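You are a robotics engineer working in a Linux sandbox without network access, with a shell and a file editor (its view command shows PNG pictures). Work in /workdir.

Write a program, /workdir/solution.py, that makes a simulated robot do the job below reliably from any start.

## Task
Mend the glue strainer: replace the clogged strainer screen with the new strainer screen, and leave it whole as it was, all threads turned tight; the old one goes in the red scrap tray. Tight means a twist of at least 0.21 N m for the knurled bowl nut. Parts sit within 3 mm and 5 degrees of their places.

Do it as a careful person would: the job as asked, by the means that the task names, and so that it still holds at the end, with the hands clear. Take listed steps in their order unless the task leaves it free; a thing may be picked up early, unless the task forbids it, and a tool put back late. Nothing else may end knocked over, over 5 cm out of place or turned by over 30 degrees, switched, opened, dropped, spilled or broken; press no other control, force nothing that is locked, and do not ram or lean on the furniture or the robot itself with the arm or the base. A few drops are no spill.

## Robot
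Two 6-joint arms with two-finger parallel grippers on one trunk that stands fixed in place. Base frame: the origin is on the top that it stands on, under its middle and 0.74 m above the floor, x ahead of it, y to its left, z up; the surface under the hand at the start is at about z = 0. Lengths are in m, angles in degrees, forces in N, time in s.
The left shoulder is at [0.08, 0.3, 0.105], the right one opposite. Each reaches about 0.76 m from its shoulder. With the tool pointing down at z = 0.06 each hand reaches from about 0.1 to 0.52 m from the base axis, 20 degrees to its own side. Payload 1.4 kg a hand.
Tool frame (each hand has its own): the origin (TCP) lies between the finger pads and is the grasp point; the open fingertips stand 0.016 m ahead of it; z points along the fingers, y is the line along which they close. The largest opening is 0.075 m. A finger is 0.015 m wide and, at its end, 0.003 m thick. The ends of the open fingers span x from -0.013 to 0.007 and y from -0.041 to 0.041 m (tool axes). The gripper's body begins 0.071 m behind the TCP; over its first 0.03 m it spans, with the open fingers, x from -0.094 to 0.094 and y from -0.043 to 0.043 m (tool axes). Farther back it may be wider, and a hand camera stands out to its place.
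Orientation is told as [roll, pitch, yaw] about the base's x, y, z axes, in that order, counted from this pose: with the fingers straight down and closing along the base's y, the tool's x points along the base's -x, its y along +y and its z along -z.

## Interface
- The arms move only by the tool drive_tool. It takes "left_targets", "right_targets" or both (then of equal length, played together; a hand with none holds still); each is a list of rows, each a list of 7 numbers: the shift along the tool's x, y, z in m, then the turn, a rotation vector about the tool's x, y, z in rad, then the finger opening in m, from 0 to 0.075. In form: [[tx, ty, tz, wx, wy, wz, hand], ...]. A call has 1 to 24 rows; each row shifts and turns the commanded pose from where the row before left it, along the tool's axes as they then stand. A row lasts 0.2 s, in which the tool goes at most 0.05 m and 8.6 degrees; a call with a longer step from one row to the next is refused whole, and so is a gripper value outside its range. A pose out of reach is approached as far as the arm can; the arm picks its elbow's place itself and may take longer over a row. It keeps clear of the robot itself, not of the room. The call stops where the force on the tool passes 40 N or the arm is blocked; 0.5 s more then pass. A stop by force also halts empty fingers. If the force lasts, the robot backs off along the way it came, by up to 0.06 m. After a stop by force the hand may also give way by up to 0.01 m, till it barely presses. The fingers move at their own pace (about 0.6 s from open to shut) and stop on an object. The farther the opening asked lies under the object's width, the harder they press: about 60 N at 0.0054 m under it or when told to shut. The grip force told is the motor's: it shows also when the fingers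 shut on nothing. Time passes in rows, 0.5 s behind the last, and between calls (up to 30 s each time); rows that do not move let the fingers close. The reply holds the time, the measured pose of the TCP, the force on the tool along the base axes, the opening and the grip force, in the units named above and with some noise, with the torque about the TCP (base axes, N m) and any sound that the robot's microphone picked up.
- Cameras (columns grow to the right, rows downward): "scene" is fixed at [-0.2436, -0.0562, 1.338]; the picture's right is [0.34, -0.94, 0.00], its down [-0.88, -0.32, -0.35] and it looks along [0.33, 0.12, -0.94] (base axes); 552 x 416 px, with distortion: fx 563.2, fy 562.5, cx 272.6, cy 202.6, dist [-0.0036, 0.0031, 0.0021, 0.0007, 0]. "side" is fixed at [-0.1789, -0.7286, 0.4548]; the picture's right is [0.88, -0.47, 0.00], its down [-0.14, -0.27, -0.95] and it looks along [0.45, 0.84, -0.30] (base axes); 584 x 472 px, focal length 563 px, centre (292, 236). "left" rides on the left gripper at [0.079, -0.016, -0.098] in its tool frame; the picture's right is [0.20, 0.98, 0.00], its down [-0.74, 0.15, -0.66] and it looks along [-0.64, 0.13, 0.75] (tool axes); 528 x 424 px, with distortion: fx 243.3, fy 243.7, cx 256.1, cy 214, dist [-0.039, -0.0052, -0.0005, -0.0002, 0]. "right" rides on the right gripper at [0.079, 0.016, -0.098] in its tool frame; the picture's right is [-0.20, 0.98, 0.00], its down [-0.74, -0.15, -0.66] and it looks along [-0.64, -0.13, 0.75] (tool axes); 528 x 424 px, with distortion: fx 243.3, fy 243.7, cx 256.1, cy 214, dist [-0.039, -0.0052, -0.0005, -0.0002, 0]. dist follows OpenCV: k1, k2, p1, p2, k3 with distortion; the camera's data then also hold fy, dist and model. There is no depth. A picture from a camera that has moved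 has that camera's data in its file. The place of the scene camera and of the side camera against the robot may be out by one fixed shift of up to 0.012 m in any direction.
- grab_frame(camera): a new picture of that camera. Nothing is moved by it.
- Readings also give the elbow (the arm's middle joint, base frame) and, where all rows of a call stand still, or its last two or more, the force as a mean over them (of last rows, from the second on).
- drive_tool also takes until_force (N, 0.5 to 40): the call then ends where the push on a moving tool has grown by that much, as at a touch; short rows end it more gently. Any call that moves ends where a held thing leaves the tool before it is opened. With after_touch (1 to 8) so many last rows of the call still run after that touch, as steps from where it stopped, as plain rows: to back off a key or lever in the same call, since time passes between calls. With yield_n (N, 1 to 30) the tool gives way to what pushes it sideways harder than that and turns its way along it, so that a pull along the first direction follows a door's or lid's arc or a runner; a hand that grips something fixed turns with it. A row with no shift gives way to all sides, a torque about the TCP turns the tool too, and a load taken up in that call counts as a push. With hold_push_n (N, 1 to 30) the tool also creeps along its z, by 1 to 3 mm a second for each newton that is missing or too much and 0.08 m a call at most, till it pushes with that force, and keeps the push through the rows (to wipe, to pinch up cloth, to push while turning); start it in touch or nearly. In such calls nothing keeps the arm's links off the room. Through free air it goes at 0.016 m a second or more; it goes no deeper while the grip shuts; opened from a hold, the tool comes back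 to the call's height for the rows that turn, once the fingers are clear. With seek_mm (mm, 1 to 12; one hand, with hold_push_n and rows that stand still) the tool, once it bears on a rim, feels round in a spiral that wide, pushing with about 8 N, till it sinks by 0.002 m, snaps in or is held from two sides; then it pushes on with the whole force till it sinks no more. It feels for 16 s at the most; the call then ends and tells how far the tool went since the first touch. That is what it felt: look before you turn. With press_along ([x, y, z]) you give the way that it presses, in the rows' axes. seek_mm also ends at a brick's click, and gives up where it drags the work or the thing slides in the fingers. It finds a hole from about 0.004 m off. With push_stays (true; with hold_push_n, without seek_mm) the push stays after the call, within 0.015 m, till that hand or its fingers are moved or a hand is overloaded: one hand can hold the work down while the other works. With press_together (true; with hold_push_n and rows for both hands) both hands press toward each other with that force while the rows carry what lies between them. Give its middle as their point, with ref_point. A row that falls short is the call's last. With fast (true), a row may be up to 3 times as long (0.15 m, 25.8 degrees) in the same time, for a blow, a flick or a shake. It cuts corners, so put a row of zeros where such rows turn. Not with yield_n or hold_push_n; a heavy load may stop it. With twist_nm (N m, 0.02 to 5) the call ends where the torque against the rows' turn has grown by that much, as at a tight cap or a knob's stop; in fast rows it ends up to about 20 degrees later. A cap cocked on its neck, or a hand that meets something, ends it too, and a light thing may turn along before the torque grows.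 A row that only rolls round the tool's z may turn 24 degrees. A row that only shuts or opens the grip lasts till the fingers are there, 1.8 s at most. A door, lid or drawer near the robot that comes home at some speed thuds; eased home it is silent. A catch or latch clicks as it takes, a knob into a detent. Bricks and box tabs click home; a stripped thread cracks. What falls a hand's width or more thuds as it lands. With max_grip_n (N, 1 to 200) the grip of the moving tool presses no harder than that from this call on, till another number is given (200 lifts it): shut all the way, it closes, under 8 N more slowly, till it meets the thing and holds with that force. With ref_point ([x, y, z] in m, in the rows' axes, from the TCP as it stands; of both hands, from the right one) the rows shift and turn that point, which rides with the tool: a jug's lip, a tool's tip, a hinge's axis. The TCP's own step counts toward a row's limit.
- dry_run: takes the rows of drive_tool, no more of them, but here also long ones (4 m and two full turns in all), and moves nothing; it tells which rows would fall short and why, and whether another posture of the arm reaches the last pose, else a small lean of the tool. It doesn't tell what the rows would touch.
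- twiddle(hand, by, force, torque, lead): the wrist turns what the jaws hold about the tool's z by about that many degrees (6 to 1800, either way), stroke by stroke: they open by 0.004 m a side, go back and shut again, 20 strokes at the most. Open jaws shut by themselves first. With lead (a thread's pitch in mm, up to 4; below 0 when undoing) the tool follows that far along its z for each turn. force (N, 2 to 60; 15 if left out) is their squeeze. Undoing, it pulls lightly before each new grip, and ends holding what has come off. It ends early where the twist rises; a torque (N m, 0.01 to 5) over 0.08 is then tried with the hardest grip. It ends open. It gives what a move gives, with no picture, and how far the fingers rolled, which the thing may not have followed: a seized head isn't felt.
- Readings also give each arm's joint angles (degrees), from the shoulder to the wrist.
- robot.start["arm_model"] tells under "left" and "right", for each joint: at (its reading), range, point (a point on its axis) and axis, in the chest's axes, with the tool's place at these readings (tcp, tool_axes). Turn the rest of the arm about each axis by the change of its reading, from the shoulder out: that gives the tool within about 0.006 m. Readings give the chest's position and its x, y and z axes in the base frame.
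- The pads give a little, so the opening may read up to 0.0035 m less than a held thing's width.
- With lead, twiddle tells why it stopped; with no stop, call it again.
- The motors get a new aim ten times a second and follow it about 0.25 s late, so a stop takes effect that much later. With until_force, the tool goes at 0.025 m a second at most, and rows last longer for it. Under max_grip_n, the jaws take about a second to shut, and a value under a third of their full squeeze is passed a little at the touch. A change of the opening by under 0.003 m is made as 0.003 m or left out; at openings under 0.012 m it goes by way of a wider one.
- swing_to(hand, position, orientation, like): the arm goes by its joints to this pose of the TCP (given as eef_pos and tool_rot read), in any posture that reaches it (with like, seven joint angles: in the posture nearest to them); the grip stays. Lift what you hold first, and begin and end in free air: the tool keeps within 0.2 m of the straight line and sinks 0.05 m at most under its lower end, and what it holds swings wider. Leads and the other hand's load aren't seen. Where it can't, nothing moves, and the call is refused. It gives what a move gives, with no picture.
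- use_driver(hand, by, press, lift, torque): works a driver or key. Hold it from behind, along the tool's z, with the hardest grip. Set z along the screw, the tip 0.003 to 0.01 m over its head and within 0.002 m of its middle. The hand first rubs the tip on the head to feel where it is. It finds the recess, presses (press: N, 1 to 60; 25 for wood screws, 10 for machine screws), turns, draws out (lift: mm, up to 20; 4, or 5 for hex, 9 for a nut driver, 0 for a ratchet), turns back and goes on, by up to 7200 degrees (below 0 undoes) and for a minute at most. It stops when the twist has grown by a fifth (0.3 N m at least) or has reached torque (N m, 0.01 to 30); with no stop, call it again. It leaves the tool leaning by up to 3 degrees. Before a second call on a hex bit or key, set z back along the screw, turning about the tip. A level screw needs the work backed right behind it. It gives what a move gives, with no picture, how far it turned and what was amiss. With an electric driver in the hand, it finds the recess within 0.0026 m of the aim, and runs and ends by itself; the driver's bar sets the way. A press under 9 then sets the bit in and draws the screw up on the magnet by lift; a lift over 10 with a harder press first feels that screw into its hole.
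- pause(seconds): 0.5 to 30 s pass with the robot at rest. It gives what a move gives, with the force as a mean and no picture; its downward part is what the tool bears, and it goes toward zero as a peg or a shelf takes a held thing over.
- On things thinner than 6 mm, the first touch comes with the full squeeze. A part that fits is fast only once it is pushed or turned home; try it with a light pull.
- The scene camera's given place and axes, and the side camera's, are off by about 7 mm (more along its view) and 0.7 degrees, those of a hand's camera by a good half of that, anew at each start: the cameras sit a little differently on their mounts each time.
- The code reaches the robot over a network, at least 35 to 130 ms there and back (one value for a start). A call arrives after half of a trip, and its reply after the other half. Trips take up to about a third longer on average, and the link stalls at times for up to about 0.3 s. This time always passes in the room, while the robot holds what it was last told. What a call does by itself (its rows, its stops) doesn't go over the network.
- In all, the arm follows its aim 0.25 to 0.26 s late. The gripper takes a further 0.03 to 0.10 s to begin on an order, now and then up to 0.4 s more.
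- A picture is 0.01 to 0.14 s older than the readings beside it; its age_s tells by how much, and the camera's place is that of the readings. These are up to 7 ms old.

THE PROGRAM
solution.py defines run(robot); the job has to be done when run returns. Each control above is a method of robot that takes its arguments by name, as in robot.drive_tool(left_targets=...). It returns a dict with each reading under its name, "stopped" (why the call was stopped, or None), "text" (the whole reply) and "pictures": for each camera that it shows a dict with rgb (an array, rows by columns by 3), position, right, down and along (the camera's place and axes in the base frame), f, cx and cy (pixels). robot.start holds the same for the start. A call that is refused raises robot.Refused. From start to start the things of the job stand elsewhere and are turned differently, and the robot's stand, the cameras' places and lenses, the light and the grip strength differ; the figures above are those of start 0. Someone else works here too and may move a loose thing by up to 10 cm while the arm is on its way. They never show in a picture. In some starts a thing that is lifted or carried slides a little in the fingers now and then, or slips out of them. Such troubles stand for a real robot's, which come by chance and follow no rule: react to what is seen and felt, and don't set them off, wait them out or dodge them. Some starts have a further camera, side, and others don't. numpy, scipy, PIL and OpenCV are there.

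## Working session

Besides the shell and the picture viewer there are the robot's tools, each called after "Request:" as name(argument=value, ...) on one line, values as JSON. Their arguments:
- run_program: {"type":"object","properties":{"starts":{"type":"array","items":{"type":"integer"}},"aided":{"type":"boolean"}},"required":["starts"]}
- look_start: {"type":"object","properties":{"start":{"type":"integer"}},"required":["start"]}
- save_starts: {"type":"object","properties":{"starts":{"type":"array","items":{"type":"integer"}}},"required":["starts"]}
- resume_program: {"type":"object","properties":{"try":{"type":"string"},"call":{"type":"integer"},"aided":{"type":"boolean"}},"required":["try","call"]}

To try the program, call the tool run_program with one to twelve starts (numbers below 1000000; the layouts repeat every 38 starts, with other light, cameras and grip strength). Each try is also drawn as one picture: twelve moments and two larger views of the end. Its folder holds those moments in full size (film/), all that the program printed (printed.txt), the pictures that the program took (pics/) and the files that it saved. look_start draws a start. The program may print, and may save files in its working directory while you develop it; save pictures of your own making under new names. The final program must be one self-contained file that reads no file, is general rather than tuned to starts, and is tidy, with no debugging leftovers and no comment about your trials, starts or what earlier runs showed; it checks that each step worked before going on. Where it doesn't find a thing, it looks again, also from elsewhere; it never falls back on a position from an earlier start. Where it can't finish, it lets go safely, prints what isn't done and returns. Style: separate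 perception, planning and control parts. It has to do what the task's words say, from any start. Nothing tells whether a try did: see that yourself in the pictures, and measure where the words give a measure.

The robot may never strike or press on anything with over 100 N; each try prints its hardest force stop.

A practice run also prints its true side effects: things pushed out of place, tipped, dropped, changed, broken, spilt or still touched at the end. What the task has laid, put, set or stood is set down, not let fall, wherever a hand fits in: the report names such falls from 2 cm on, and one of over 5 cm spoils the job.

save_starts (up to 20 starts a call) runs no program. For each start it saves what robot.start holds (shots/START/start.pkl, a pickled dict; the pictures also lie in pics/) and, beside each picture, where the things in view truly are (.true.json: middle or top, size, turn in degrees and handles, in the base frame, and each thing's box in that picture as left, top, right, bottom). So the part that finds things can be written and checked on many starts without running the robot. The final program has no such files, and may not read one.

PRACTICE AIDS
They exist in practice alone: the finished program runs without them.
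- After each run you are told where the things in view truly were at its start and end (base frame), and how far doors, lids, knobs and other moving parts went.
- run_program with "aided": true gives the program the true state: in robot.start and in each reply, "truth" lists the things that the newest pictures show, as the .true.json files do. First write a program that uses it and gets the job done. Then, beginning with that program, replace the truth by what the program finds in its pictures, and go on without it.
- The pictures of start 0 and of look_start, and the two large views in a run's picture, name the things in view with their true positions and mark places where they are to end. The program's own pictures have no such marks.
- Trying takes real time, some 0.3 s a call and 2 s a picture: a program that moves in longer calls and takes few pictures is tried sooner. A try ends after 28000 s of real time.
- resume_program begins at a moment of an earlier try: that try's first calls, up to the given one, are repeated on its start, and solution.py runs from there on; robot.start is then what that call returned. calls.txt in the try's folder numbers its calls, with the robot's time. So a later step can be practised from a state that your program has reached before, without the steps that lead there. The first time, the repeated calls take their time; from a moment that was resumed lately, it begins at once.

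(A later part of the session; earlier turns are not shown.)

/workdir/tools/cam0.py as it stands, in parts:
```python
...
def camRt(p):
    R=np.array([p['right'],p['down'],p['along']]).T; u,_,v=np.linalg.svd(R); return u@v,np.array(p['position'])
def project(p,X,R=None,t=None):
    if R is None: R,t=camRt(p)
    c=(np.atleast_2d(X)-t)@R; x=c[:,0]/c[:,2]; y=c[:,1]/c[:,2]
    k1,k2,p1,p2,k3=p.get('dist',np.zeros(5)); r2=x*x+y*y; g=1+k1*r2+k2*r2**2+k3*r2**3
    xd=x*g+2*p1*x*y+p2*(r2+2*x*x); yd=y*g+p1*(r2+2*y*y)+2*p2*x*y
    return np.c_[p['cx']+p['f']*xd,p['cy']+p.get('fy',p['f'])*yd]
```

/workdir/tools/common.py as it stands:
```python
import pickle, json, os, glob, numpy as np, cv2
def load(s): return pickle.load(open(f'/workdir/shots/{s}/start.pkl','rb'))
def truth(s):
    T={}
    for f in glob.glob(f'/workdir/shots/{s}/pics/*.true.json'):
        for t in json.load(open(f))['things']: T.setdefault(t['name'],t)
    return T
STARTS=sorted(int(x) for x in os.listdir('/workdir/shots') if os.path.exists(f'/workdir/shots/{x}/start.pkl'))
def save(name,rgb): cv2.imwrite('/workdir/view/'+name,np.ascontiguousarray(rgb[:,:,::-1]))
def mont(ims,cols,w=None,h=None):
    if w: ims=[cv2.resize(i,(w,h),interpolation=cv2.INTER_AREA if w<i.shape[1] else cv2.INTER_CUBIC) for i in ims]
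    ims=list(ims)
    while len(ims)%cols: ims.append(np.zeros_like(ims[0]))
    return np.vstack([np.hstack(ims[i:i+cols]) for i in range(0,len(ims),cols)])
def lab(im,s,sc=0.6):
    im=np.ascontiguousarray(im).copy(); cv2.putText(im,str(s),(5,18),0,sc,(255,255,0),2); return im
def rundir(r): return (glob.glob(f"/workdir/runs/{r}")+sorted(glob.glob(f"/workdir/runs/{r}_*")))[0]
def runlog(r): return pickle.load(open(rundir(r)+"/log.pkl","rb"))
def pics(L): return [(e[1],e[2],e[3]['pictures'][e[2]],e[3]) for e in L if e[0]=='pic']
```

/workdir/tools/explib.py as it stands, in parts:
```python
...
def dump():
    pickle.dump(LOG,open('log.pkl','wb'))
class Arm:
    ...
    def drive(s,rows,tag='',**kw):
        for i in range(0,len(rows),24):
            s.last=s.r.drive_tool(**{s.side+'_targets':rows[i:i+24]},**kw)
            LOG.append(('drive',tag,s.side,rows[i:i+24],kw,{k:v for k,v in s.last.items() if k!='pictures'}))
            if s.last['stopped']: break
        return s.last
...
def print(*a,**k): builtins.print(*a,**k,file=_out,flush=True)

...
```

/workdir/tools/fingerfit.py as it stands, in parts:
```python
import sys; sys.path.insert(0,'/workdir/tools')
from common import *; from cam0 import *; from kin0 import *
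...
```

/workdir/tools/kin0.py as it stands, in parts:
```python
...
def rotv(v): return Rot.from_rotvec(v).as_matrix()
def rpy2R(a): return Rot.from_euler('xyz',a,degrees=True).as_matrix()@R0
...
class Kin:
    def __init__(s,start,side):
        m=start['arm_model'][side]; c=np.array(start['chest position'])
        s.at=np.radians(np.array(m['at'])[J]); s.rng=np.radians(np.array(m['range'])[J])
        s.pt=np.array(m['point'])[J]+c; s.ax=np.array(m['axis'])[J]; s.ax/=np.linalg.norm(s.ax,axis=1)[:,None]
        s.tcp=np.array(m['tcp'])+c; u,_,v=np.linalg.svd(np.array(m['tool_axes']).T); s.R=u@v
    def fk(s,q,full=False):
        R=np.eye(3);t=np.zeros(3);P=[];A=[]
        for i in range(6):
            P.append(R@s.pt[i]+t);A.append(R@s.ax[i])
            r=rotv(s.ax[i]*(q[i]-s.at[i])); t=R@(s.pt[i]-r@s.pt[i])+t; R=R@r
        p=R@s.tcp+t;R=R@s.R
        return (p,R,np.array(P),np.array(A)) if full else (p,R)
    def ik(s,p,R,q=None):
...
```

View /workdir/view/c.png

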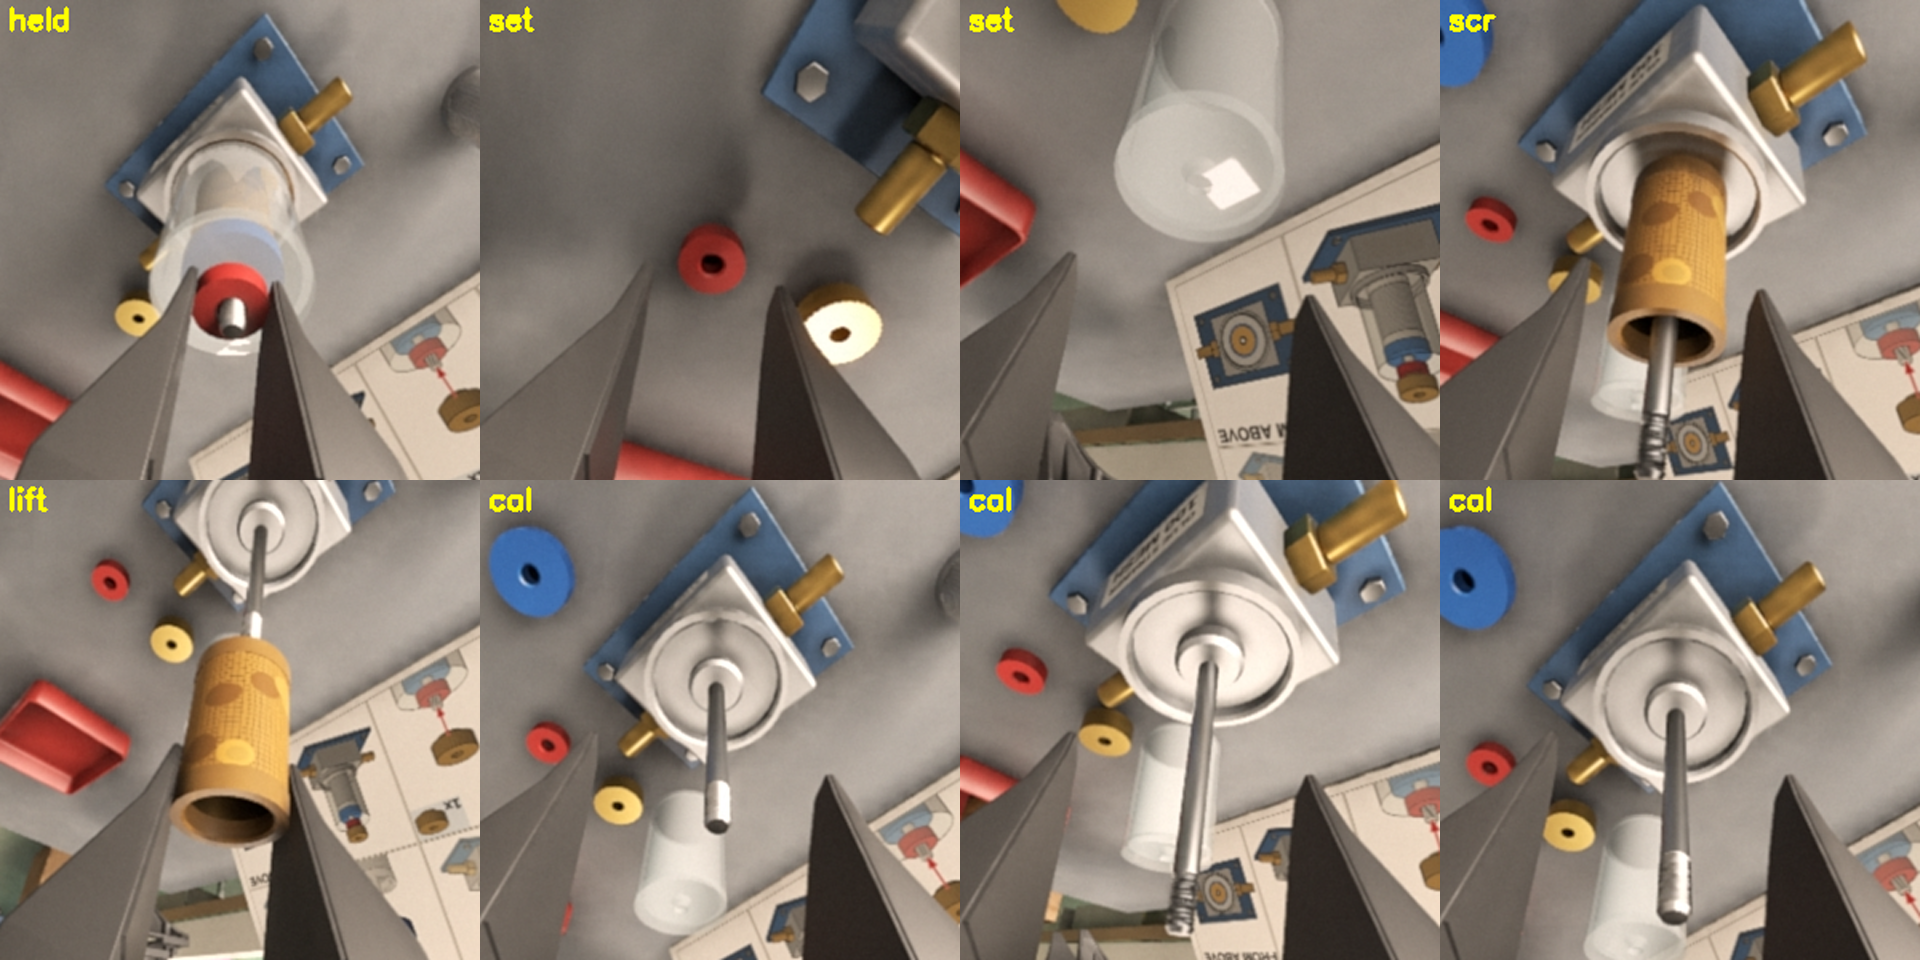

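```bash
cd /workdir
cat > tools/baseba.py <<'E'
import sys; sys.path.insert(0,'/workdir/tools')
from common import *; from cam0 import *; from kin0 import *
from scipy.ndimage import map_coordinates, gaussian_filter
np.set_printoptions(precision=2,suppress=True,linewidth=200)
C=np.array([.17,.15,0])
names='a b h bx by bz br kx ky kz ro ri rz sr sz st tip fr fz fy'.split()
G0=np.array([44,59,5,35,50,9,4.2,33,35,42,31,28,48,12,49,4,144,6,24,72])/1e3
def line(p,q,n): u=np.linspace(.06,.94,n)[:,None]; return np.array(p)*(1-u)+np.array(q)*u, np.tile(np.subtract(q,p)/np.linalg.norm(np.subtract(q,p)),(n,1))
def circ(c,r,n,a0=0,a1=2*np.pi):
    a=a0+(a1-a0)*(np.arange(n)+.5)/n; return np.c_[c[0]+r*np.cos(a),c[1]+r*np.sin(a),np.full(n,c[2])],np.c_[-np.sin(a),np.cos(a),0*a]
def model(G,eye):
    g=dict(zip(names,G)); E=[]
    def box(a,b,z0,z1,kind,lvl,n):
        cs=[(a,-b),(a,b),(-a,b),(-a,-b)]
        for i in range(4):
            p,q=cs[i],cs[(i+1)%4]; m=np.add(p,q)/2; front=(eye[:2]-m)@m>0; z=z0 if front else z1
            E.append((*line((*p,z),(*q,z),n),kind,lvl))
    box(g['a'],g['b'],0,g['h'],'blue',0,24); box(g['kx'],g['ky'],g['h'],g['kz'],'any',1,14)
    for sx in(-1,1):
        for sy in(-1,1):
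            c=np.array([sx*g['bx'],sy*g['by']]); az=np.arctan2(*(eye[:2]-np.array([sx*.035,sy*.05]))[::-1])
            E.append((*circ((*c,g['bz']),g['br'],5,az+np.pi/2,az+1.5*np.pi),'nblue',0)); E.append((*circ((*c,g['h']),g['br'],5,az-np.pi/2,az+np.pi/2),'nblue',0))
    az=np.arctan2(eye[1],eye[0])
    E.append((*circ((0,0,g['rz']),g['ri'],16,az+1.9,az+2*np.pi-1.9),'bright_out',3)); E.append((*circ((0,0,g['rz']),g['ro'],16,az+1.9,az+2*np.pi-1.9),'any',3))
    E.append((*circ((0,0,g['sz']),g['sr'],12,az+1.7,az+2*np.pi-1.7),'any',3))
    al=np.arccos(.004/np.hypot(*eye[:2]))
    for s in(-1,1):
        p=g['st']*np.array([np.cos(az+s*al),np.sin(az+s*al)]); z=(.06,.14)[::s]; E.append((*line((*p,z[0]),(*p,z[1]),20),'any',4))
    E.append((*circ((0,0,g['tip']),.0032,6,az+2.2,az+2*np.pi-2.2),'any',4))
    for sy in(-1,1):
        e=np.array([eye[0],eye[2]-.024]); a=np.arctan2(e[1],e[0]); al=np.arccos(.006/np.linalg.norm(e))
        for s in(-1,1):
            x,z=g['fr']*np.cos(a+s*al),g['fz']+g['fr']*np.sin(a+s*al); y=sorted((sy*.048,sy*.07))[::-s]
            E.append((*line((x,y[0],z),(x,y[1],z),6),'brass',1))
        aa=a+np.linspace(-1,1,5)+(np.pi if sy*eye[1]>.072 else 0)
        E.append((np.c_[g['fr']*np.cos(aa),np.full(5,sy*g['fy']),g['fz']+g['fr']*np.sin(aa)],np.c_[-np.sin(aa),0*aa,np.cos(aa)],'any',1))
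    return np.vstack([e[0] for e in E]),np.vstack([e[1] for e in E]),np.concatenate([[e[2]]*len(e[0]) for e in E]),np.concatenate([[e[3]]*len(e[0]) for e in E])
def cp(p,d): R,t=camRt(p); return rotv(d[3:])@R,t+d[:3]-C
def hull(p,X,R,t,m):
    cv2.fillConvexPoly(m,cv2.convexHull(project(p,X,R,t).astype(np.int32)),1)
def measure(p,G,d,r):
    R,t=cp(p,d); X,T,K,LV=model(G,t); uv=project(p,X,R,t); tg=project(p,X+T*1e-4,R,t)-uv; tg/=np.linalg.norm(tg,axis=1)[:,None]
    n=np.c_[-tg[:,1],tg[:,0]]
    ok=(uv[:,0]>5)&(uv[:,0]<522)&(uv[:,1]>3)&(uv[:,1]<330); ij=np.clip(uv.round().astype(int),0,[527,423]).T[::-1]
    m=np.zeros((424,528),np.uint8)
    for poly in ([(183,153),(0,290),(0,424),(150,424)],[(327,179),(305,424),(528,424),(400,270)]): cv2.fillPoly(m,[np.array(poly)],1)
    D=lambda:cv2.dilate(m,np.ones((7,7),np.uint8))[ij[0],ij[1]]>0
    ok&=~D(); hull(p,np.vstack([circ((0,0,z),.004,12)[0] for z in(.05,.144)]),R,t,m); ok&=~(D()&(LV<4))
    hull(p,circ((0,0,.048),.031,24)[0],R,t,m); ok&=~(D()&(LV<3))
    m1=m.copy(); hull(p,np.array([(x*.033,y*.035,z) for x in(-1,1) for y in(-1,1) for z in(.005,.042)]),R,t,m); ok&=~(D()&((LV<1)|((LV==1)&(np.abs(X[:,1])>.04)&(X[:,1]*t[1]<0))))
    m=m1
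    for sy in(-1,1): hull(p,np.array([(x*.009,sy*y,.024+z*.009) for x in(-1,1) for y in(.035,.072) for z in(-1,1)]),R,t,m)
    ok&=~(D()&((LV<1)|((LV==1)&(np.abs(X[:,1])<.04))))
    s=np.arange(-r,r+.01,.25); Y=uv[:,None]+n[:,None]*s[None,:,None]
    pr=lambda o:np.stack([map_coordinates(p['g'][...,c],(Y+o*n[:,None]).transpose(2,0,1)[::-1],order=1,mode='nearest') for c in range(3)],-1)
    a,b=pr(-.75),pr(.75); mag=np.linalg.norm(a-b,axis=2); la,lb=np.log(pr(-1.5)+10),np.log(pr(1.5)+10); bl=(la[...,2]-la[...,0])-(lb[...,2]-lb[...,0])
    gate=np.ones_like(mag); gate[K=='blue']=np.clip(bl[K=='blue']/.3,0,1); k=(K=='nblue')|(K=='brass'); gate[k]=np.clip(-bl[k]/.3,0,1); k=K=='bright_out'; gate[k]=(b.sum(2)>a.sum(2))[k]
    sc=mag*gate*np.exp(-.5*(s/r)**2); k=sc.argmax(1); e=sc.max(1); ok&=(k>0)&(k<len(s)-1)&(e>6)
    return uv+n*s[k][:,None],n,ok*np.where(K=='any',.7,1),t
def resid(p,G,d,M):
    R,t=cp(p,d); return ((project(p,model(G,M[3])[0],R,t)-M[0])*M[1]).sum(1)*M[2]
def jac(f,x): r=f(x); return r,np.array([(f(x+1e-6*e)-r)/1e-6 for e in np.eye(len(x))]).T
def fitpose(p,G,d,rs=(8,5,3,2)):
    for r in rs:
        M=measure(p,G,d,r)
        for _ in range(3):
            e,Jm=jac(lambda d:resid(p,G,d,M),d); w=1/(1+(e/(r/5))**2); Pm=np.diag([1/.02**2]*3+[1/.05**2]*3)
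            d=d-np.linalg.solve(Jm.T@(Jm*w[:,None])+Pm,Jm.T@(e*w)+Pm@d)
    return d,M
if __name__=='__main__':
    L=runlog('009'); P=[];Q=[]
    for e in L:
        if e[0]=='drive': last=e[5]
        elif e[1] in('cal','bare'): p=e[3]['pictures']['left']; p['g']=gaussian_filter(p['rgb'].astype(float),(.5,.5,0)); P.append(p); Q.append(last)
    G=G0.copy(); Ds=[]
    for p in P:
        az=np.arctan2(*(C-p['position'])[1::-1])+np.radians(45); o=rotv([0,0,az])@[.002,-.011,-.01]
        d=np.r_[.7*o+.3*np.array([.002,-.011,-.01]),0,-.033,.01]; Ds.append(fitpose(p,G,d,(12,12,8,5,3))[0])
    for it in range(5):
        F=[fitpose(p,G,d,(3,2)) for p,d in zip(P,Ds)]; Ds=[f[0] for f in F]; n=len(G)
        for _ in range(2):
            H=np.zeros((n+6*len(P),)*2); b=np.zeros(len(H))
            for i,(p,(d,M)) in enumerate(zip(P,F)):
                e,Jm=jac(lambda x:resid(p,x[:n],x[n:],M),np.r_[G,Ds[i]]); w=1/(1+(e/.5)**2); ix=np.r_[:n,n+6*i:n+6*i+6]
                H[np.ix_(ix,ix)]+=Jm.T@(Jm*w[:,None]); b[ix]+=Jm.T@(e*w)
            sg=np.full(n,.003); sg[names.index('bx')]=sg[names.index('by')]=.00001
            H[:n,:n]+=np.diag(1/sg**2); b[:n]+=(G-G0)/sg**2; x=np.linalg.solve(H+1e2*np.eye(len(H)),b); G=G-x[:n]; Ds=[d-x[n+6*i:n+6*i+6] for i,d in enumerate(Ds)]
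    print(dict(zip(names,np.round(G*1e3,2).tolist())))
    ims=[]
    for p,d,q in zip(P,Ds,Q):
        M=measure(p,G,d,2); e=resid(p,G,d,M); print(d[:3]*1e3,np.degrees(d[3:]),int((M[2]>0).sum()),np.median(np.abs(e[M[2]>0])).round(2))
        im=cv2.resize(p['rgb'],None,fx=3,fy=3,interpolation=cv2.INTER_CUBIC); R,t=cp(p,d)
        for u,w in zip(project(p,model(G,t)[0],R,t),M[2]): cv2.circle(im,tuple(((u+.5)*3).astype(int).tolist()),1,(0,255,0) if w else (255,0,0),-1)
        ims.append(im[:800,450:1150])
    save('c.png',mont([ims[i] for i in(2,5,17)],3))
    for p in P: del p['g']
    pickle.dump((G,Ds,P,Q),open('/workdir/tools/ba.pkl','wb'))
E
time python3 tools/baseba.py
```

```text
{'a': 44.32, 'b': 58.59, 'h': 7.29, 'bx': 35.0, 'by': 50.0, 'bz': 8.99, 'br': 4.25, 'kx': 33.95, 'ky': 35.98, 'kz': 37.68, 'ro': 30.34, 'ri': 28.67, 'rz': 46.23, 'sr': 12.77, 'sz': 47.0, 'st': 3.63, 'tip': 142.03, 'fr': 6.21, 'fz': 23.09, 'fy': 69.24}
[  0.91 -10.22  -4.67] [-0.48 -2.12  0.91] 144 0.18
[ -0.75 -10.82  -9.89] [-0.2  -2.72  0.89] 225 0.18
[ 0.86 -9.95 -9.78] [-0.2  -2.39  0.9 ] 223 0.17
[  3.38  -5.38 -10.06] [-0.05 -2.36  0.69] 234 0.25
[  1.3  -18.13 -15.3 ] [ 4.54 -3.3   1.52] 198 0.5
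[10.05  1.46 -9.18] [ 0.98 -0.45  0.85] 201 0.5
[ 11.56 -13.08 -11.46] [ 3.41 -0.7   1.64] 202 0.35
[ 4.06 -5.18 -9.83] [-0.06 -2.35  1.  ] 235 0.25
[ 1.04 -9.76 -9.91] [-0.31 -2.39  1.13] 222 0.18
[ -3.94 -12.01  -8.15] [-0.36 -2.42  1.17] 210 0.18
[ -8.86 -12.36  -6.07] [-0.39 -2.21  1.05] 198 0.25
[-12.34  -9.38  -4.65] [-0.6  -2.01  0.93] 219 0.25
[ -8.67 -11.88  -6.09] [-0.49 -2.13  0.82] 198 0.18
[ -4.69 -12.22  -8.3 ] [-0.37 -2.4   0.9 ] 206 0.25
[ 0.84 -9.98 -9.96] [-0.26 -2.26  0.71] 221 0.18
[ 0.89 -9.39 -7.61] [-0.55 -2.34  0.77] 184 0.18
[ 1.31 -9.4  -3.95] [-0.71 -2.2   0.91] 144 0.18
[ 3.02 -9.97 -4.36] [-0.53 -1.78  0.82] 160 0.25
[ 2.29 -9.78 -7.01] [-0.4  -2.11  0.95] 186 0.18
[ 1.4 -9.2 -9.8] [-0.37 -2.39  1.06] 217 0.18
[ 1.41 -9.71 -9.74] [-0.64 -2.28  0.98] 223 0.18
[  0.44 -10.64 -10.2 ] [ 0.1  -2.39  0.95] 219 0.18
[  0.76  -9.91 -12.06] [-0.33 -2.6   0.9 ] 225 0.18
[  0.64 -10.18  -9.66] [-0.16 -2.24  0.92] 225 0.18
[  0.42 -10.31  -7.41] [-0.38 -2.18  0.96] 194 0.18
[  0.35 -10.73  -6.21] [-0.34 -2.23  0.99] 159 0.18
real	0m17.444s
user	0m17.205s
sys	0m0.434s
```

View /workdir/view/c.png

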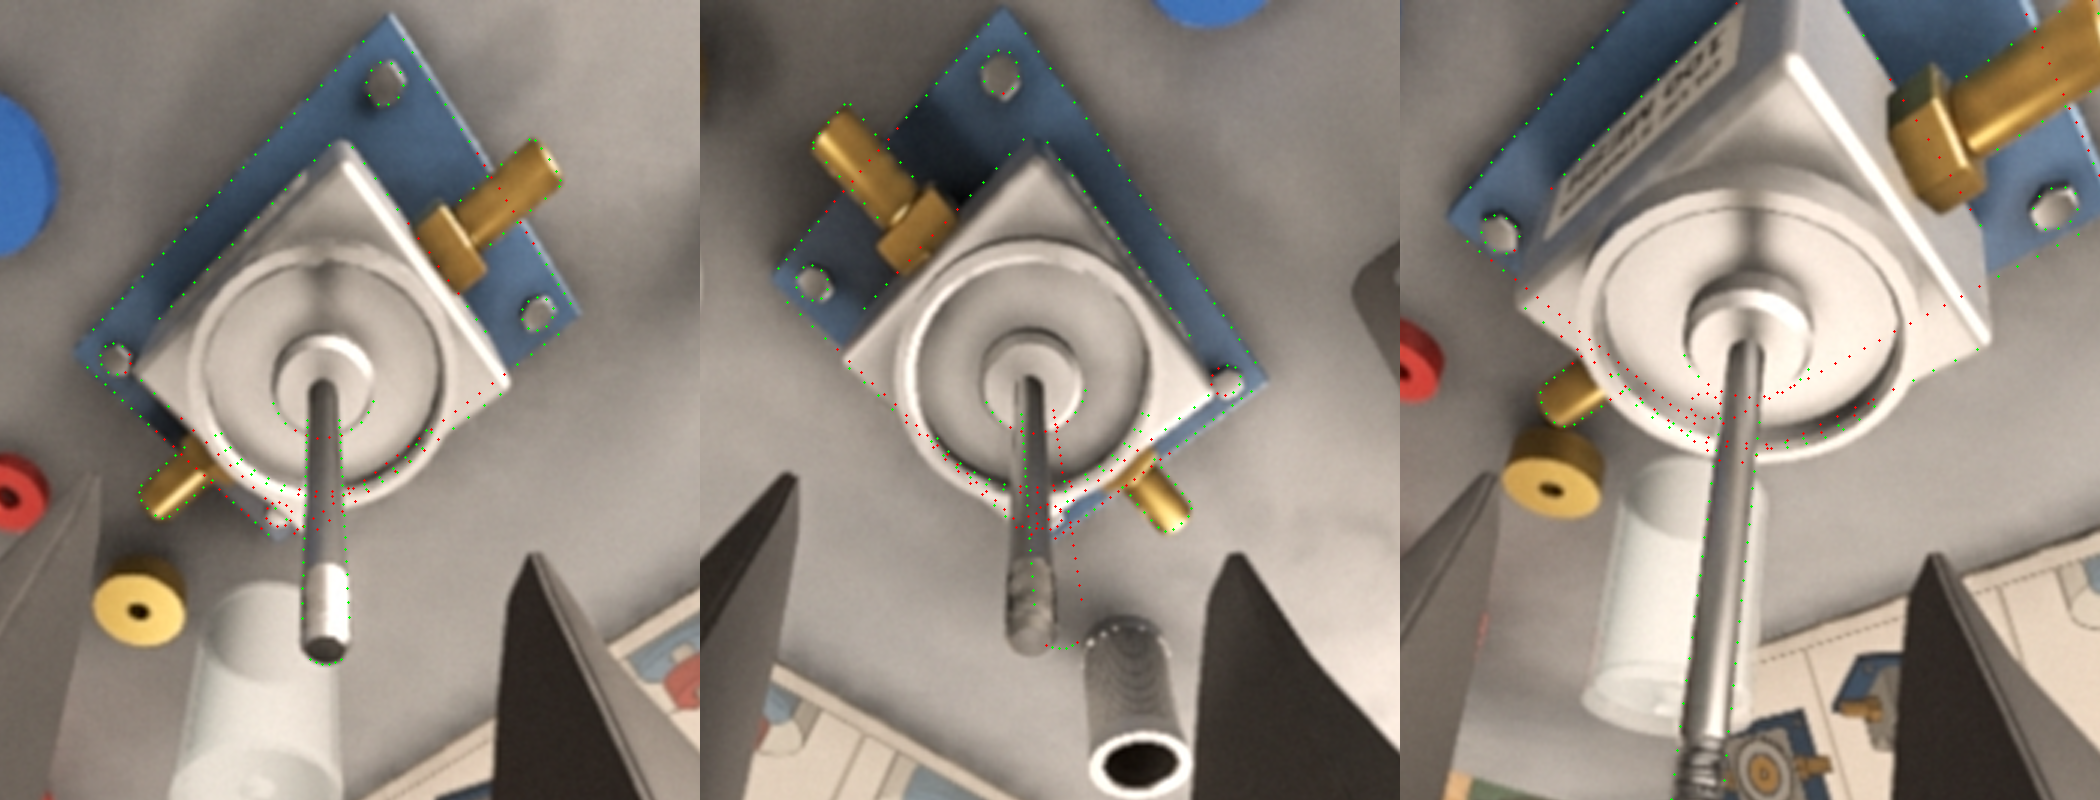

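```bash
cd /workdir; cat > tools/kinfit.py <<'E'
import sys; sys.path.insert(0,'/workdir/tools')
from baseba import *
from scipy.optimize import least_squares
G,Ds,P,Q=pickle.load(open('/workdir/tools/ba.pkl','rb'))
d1=load(1);K=Kin(d1,'left')
Rt=[rpy2R(q['left_tool_rot']) for q in Q]
tm=np.array([R.T@(p['position']-q['left_eef_pos']) for R,p,q in zip(Rt,P,Q)]); print(tm.mean(0)*1e3,tm.std(0)*1e3); tm=tm.mean(0)
Rm=Rot.from_matrix([R.T@camRt(p)[0] for R,p in zip(Rt,P)]).mean().as_matrix()
qs=[]
for p,q in zip(P,Q):
    R,t=camRt(p); R=R@Rm.T; qq=np.radians(np.array(q['left_joint angles'])[J]); qs.append(K.ik(t-R@tm,R,qq)[0])
print('ik-read',np.degrees(np.array(qs)).mean(0)-np.array([q['left_joint angles'] for q in Q])[:,J].mean(0),(np.degrees(np.array(qs))-np.array([q['left_joint angles'] for q in Q])[:,J]).std(0))
def pred(x,i):
    p,R=K.fk(qs[i]+x[:6]); t=p+R@(tm+x[6:9]); R=R@rotv(x[9:12])@Rm; R0_,t0=camRt(P[i]); return np.r_[t-t0,Rot.from_matrix(R@R0_.T).as_rotvec()]
def fitk(use):
    def res(x):
        r=[]
        for i in use:
            e=pred(x,i)-Ds[i]; arm=np.array([.17,.15,.1])-P[i]['position']; r+=[(e[:3]+np.cross(e[3:],arm))/.0005,e[3:]/.003]
        return np.concatenate(r+[x[:6]/.04,x[6:9]/.004,x[9:]/.007])
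    s=least_squares(res,np.zeros(12),loss='soft_l1'); return s.x,s.fun
x,f=fitk([i for i in range(len(P)) if i not in(4,5,6)])
for p in P: p['g']=gaussian_filter(p['rgb'].astype(float),(.5,.5,0))
Ds=[fitpose(p,G,pred(x,i),(4,3,2))[0] for i,p in enumerate(P)]
x,f=fitk(range(len(P)))
print('dq',np.degrees(x[:6]),'mount',x[6:9]*1e3,np.degrees(x[9:]))
for i in range(len(P)): print(np.degrees(qs[i]).round(0),f[6*i:6*i+3]*.5,np.degrees(f[6*i+3:6*i+6]*.003))
for p in P: del p['g']
pickle.dump((G,Ds,P,Q),open('/workdir/tools/ba.pkl','wb'))
E
python3 tools/kinfit.py
```

```text
[ 78.7  -16.38 -98.12] [0.16 0.26 0.2 ]
ik-read [-0.07 -0.   -0.01  0.03 -0.01 -0.07] [0.07 0.04 0.06 0.04 0.06 0.06]
dq [ 2.17 -1.2   2.34 -2.69  1.65  2.88] mount [-9.76  2.99 -0.21] [-0.1  -0.07 -0.1 ]
[ 51. -24. 107.  78.  88.  -2.] [ 0.87 -1.47 -1.09] [-0.34  0.66  0.34]
[ 52.  -8. 103.  86.  88.  -2.] [0.83 0.4  0.35] [-0.02  0.36 -0.12]
[ 52.  -8. 111.  79.  88.  -2.] [-0.21 -0.    0.38] [-0.    0.01 -0.12]
[ 46.  -9. 112.  79.  89.  22.] [ 0.44 -0.06 -0.38] [0.15 0.   0.12]
[ 42. -12. 114.  79.  89.  48.] [ 0.42  0.18 -0.98] [ 0.09 -0.03  0.11]
[ 38. -16. 117.  80.  89.  74.] [-0.07  0.5  -1.31] [-0.02  0.33  0.13]
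[ 41. -12. 115.  80.  89.  48.] [-0.17 -0.26 -0.95] [ 0.03  0.07 -0.22]
[ 46. -10. 112.  79.  88.  23.] [-0.2  -0.4  -0.81] [ 0.15 -0.02 -0.2 ]
[ 52.  -9. 111.  79.  88.  -2.] [-0.56 -0.06  0.32] [ 0.11 -0.   -0.34]
[ 57. -10. 112.  79.  88. -26.] [-0.47 -0.17  0.5 ] [-0.11  0.11 -0.36]
[ 62. -13. 114.  79.  88. -52.] [0.05 0.41 0.37] [-0.24 -0.03 -0.2 ]
[ 65. -17. 117.  80.  88. -79.] [0.11 0.65 0.52] [-0.19 -0.13 -0.11]
[ 62. -13. 114.  80.  88. -52.] [0.4  0.18 0.19] [-0.14 -0.14  0.  ]
[ 57. -10. 112.  79.  88. -27.] [0.66 0.13 0.49] [-0.06  0.1  -0.1 ]
[ 52.  -9. 111.  79.  88.  -2.] [0.29 0.37 0.55] [ 0.05 -0.11  0.07]
[ 51. -20. 118.  71.  88.  -2.] [ 0.53 -0.4  -0.35] [0.   0.46 0.31]
[ 51. -32. 127.  62.  87.  -2.] [ 0.3  -0.48 -1.7 ] [-0.35  0.79  0.32]
[ 51. -33. 134.  56.  87.  -2.] [ 0.14 -0.15 -1.06] [-0.3   0.74  0.46]
[ 51. -20. 126.  64.  88.  -2.] [-0.8   0.05 -0.45] [-0.17  0.26  0.12]
[ 52.  -9. 118.  71.  88.  -2.] [-1.2  -0.11  0.32] [ 0.18  0.05 -0.25]
[ 57.  -9. 111.  78.  96.   4.] [-0.14 -0.31  0.4 ] [-0.1  -0.26 -0.21]
[ 46.  -8. 111.  79.  81.  -7.] [-0.43  0.89  0.81] [ 0.22  0.23 -0.17]
[ 52.  -2. 107.  84.  88.  -2.] [-1.01  1.04  1.18] [ 0.37 -0.04 -0.37]
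[ 52.  -8. 111.  79.  88.  -2.] [0.3  0.17 0.37] [-0.01 -0.11 -0.12]
[ 51. -16. 107.  80.  88.  -2.] [ 1.24 -0.53 -0.14] [-0.1   0.24  0.1 ]
[ 51. -19. 102.  83.  88.  -2.] [ 0.72 -0.75  0.66] [-0.24  0.39  0.26]
```

```bash
cd /workdir && ls -la . tools runs | head -100
```

```text
.:
total 72
drwxr-xr-x  8 agent agent 4096 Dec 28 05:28 .
drwxr-xr-x 22 root  root  4096 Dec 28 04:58 ..
-rw-r--r--  1 agent agent 1675 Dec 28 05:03 exp1.py
-rw-r--r--  1 agent agent  653 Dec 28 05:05 exp2.py
-rw-r--r--  1 agent agent 1128 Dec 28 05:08 exp3.py
-rw-r--r--  1 agent agent 1555 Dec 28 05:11 exp4.py
-rw-r--r--  1 agent agent 1300 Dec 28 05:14 exp5.py
-rw-r--r--  1 agent agent 2016 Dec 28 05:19 exp6.py
-rw-r--r--  1 agent agent 2789 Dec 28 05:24 exp7.py
drwxr-xr-x  2 agent agent 4096 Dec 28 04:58 pics
drwxr-xr-x 16 agent agent 4096 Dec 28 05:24 runs
drwxr-xr-x 39 agent agent 4096 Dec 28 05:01 shots
-rw-r--r--  1 agent agent 6928 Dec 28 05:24 solution.py
drwxr-xr-x  3 agent agent 4096 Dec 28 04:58 start0
drwxr-xr-x  2 agent agent 4096 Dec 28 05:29 tools
drwxr-xr-x  2 agent agent 4096 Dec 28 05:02 view

runs:
total 64
drwxr-xr-x 16 agent agent 4096 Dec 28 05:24 .
drwxr-xr-x  8 agent agent 4096 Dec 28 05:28 ..
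drwxr-xr-x  4 agent agent 4096 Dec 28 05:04 003_start1
drwxr-xr-x  4 agent agent 4096 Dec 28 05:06 004_start1
drwxr-xr-x  4 agent agent 4096 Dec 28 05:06 004_start10
drwxr-xr-x  4 agent agent 4096 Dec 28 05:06 004_start11
drwxr-xr-x  4 agent agent 4096 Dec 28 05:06 004_start13
drwxr-xr-x  4 agent agent 4096 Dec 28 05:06 004_start2
drwxr-xr-x  4 agent agent 4096 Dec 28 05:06 004_start4
drwxr-xr-x  4 agent agent 4096 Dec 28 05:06 004_start7
drwxr-xr-x  4 agent agent 4096 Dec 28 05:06 004_start9
drwxr-xr-x  4 agent agent 4096 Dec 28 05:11 005_start1
drwxr-xr-x  4 agent agent 4096 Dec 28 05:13 006_start1
drwxr-xr-x  4 agent agent 4096 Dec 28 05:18 007_start1
drwxr-xr-x  4 agent agent 4096 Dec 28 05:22 008_start1
drwxr-xr-x  4 agent agent 4096 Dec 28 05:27 009_start1

tools:
total 17196
drwxr-xr-x 2 agent agent     4096 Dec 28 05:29 .
drwxr-xr-x 8 agent agent     4096 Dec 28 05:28 ..
-rw-r--r-- 1 agent agent 17556834 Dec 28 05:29 ba.pkl
-rw-r--r-- 1 agent agent     6929 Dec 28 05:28 baseba.py
-rw-r--r-- 1 agent agent      540 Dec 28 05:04 cam0.py
-rw-r--r-- 1 agent agent     1184 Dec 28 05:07 common.py
-rw-r--r-- 1 agent agent     2601 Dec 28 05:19 explib.py
-rw-r--r-- 1 agent agent     2326 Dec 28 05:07 finger.pkl
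-rw-r--r-- 1 agent agent     5170 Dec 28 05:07 fingerfit.py
-rw-r--r-- 1 agent agent     1538 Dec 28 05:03 kin0.py
-rw-r--r-- 1 agent agent     1735 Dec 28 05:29 kinfit.py
```

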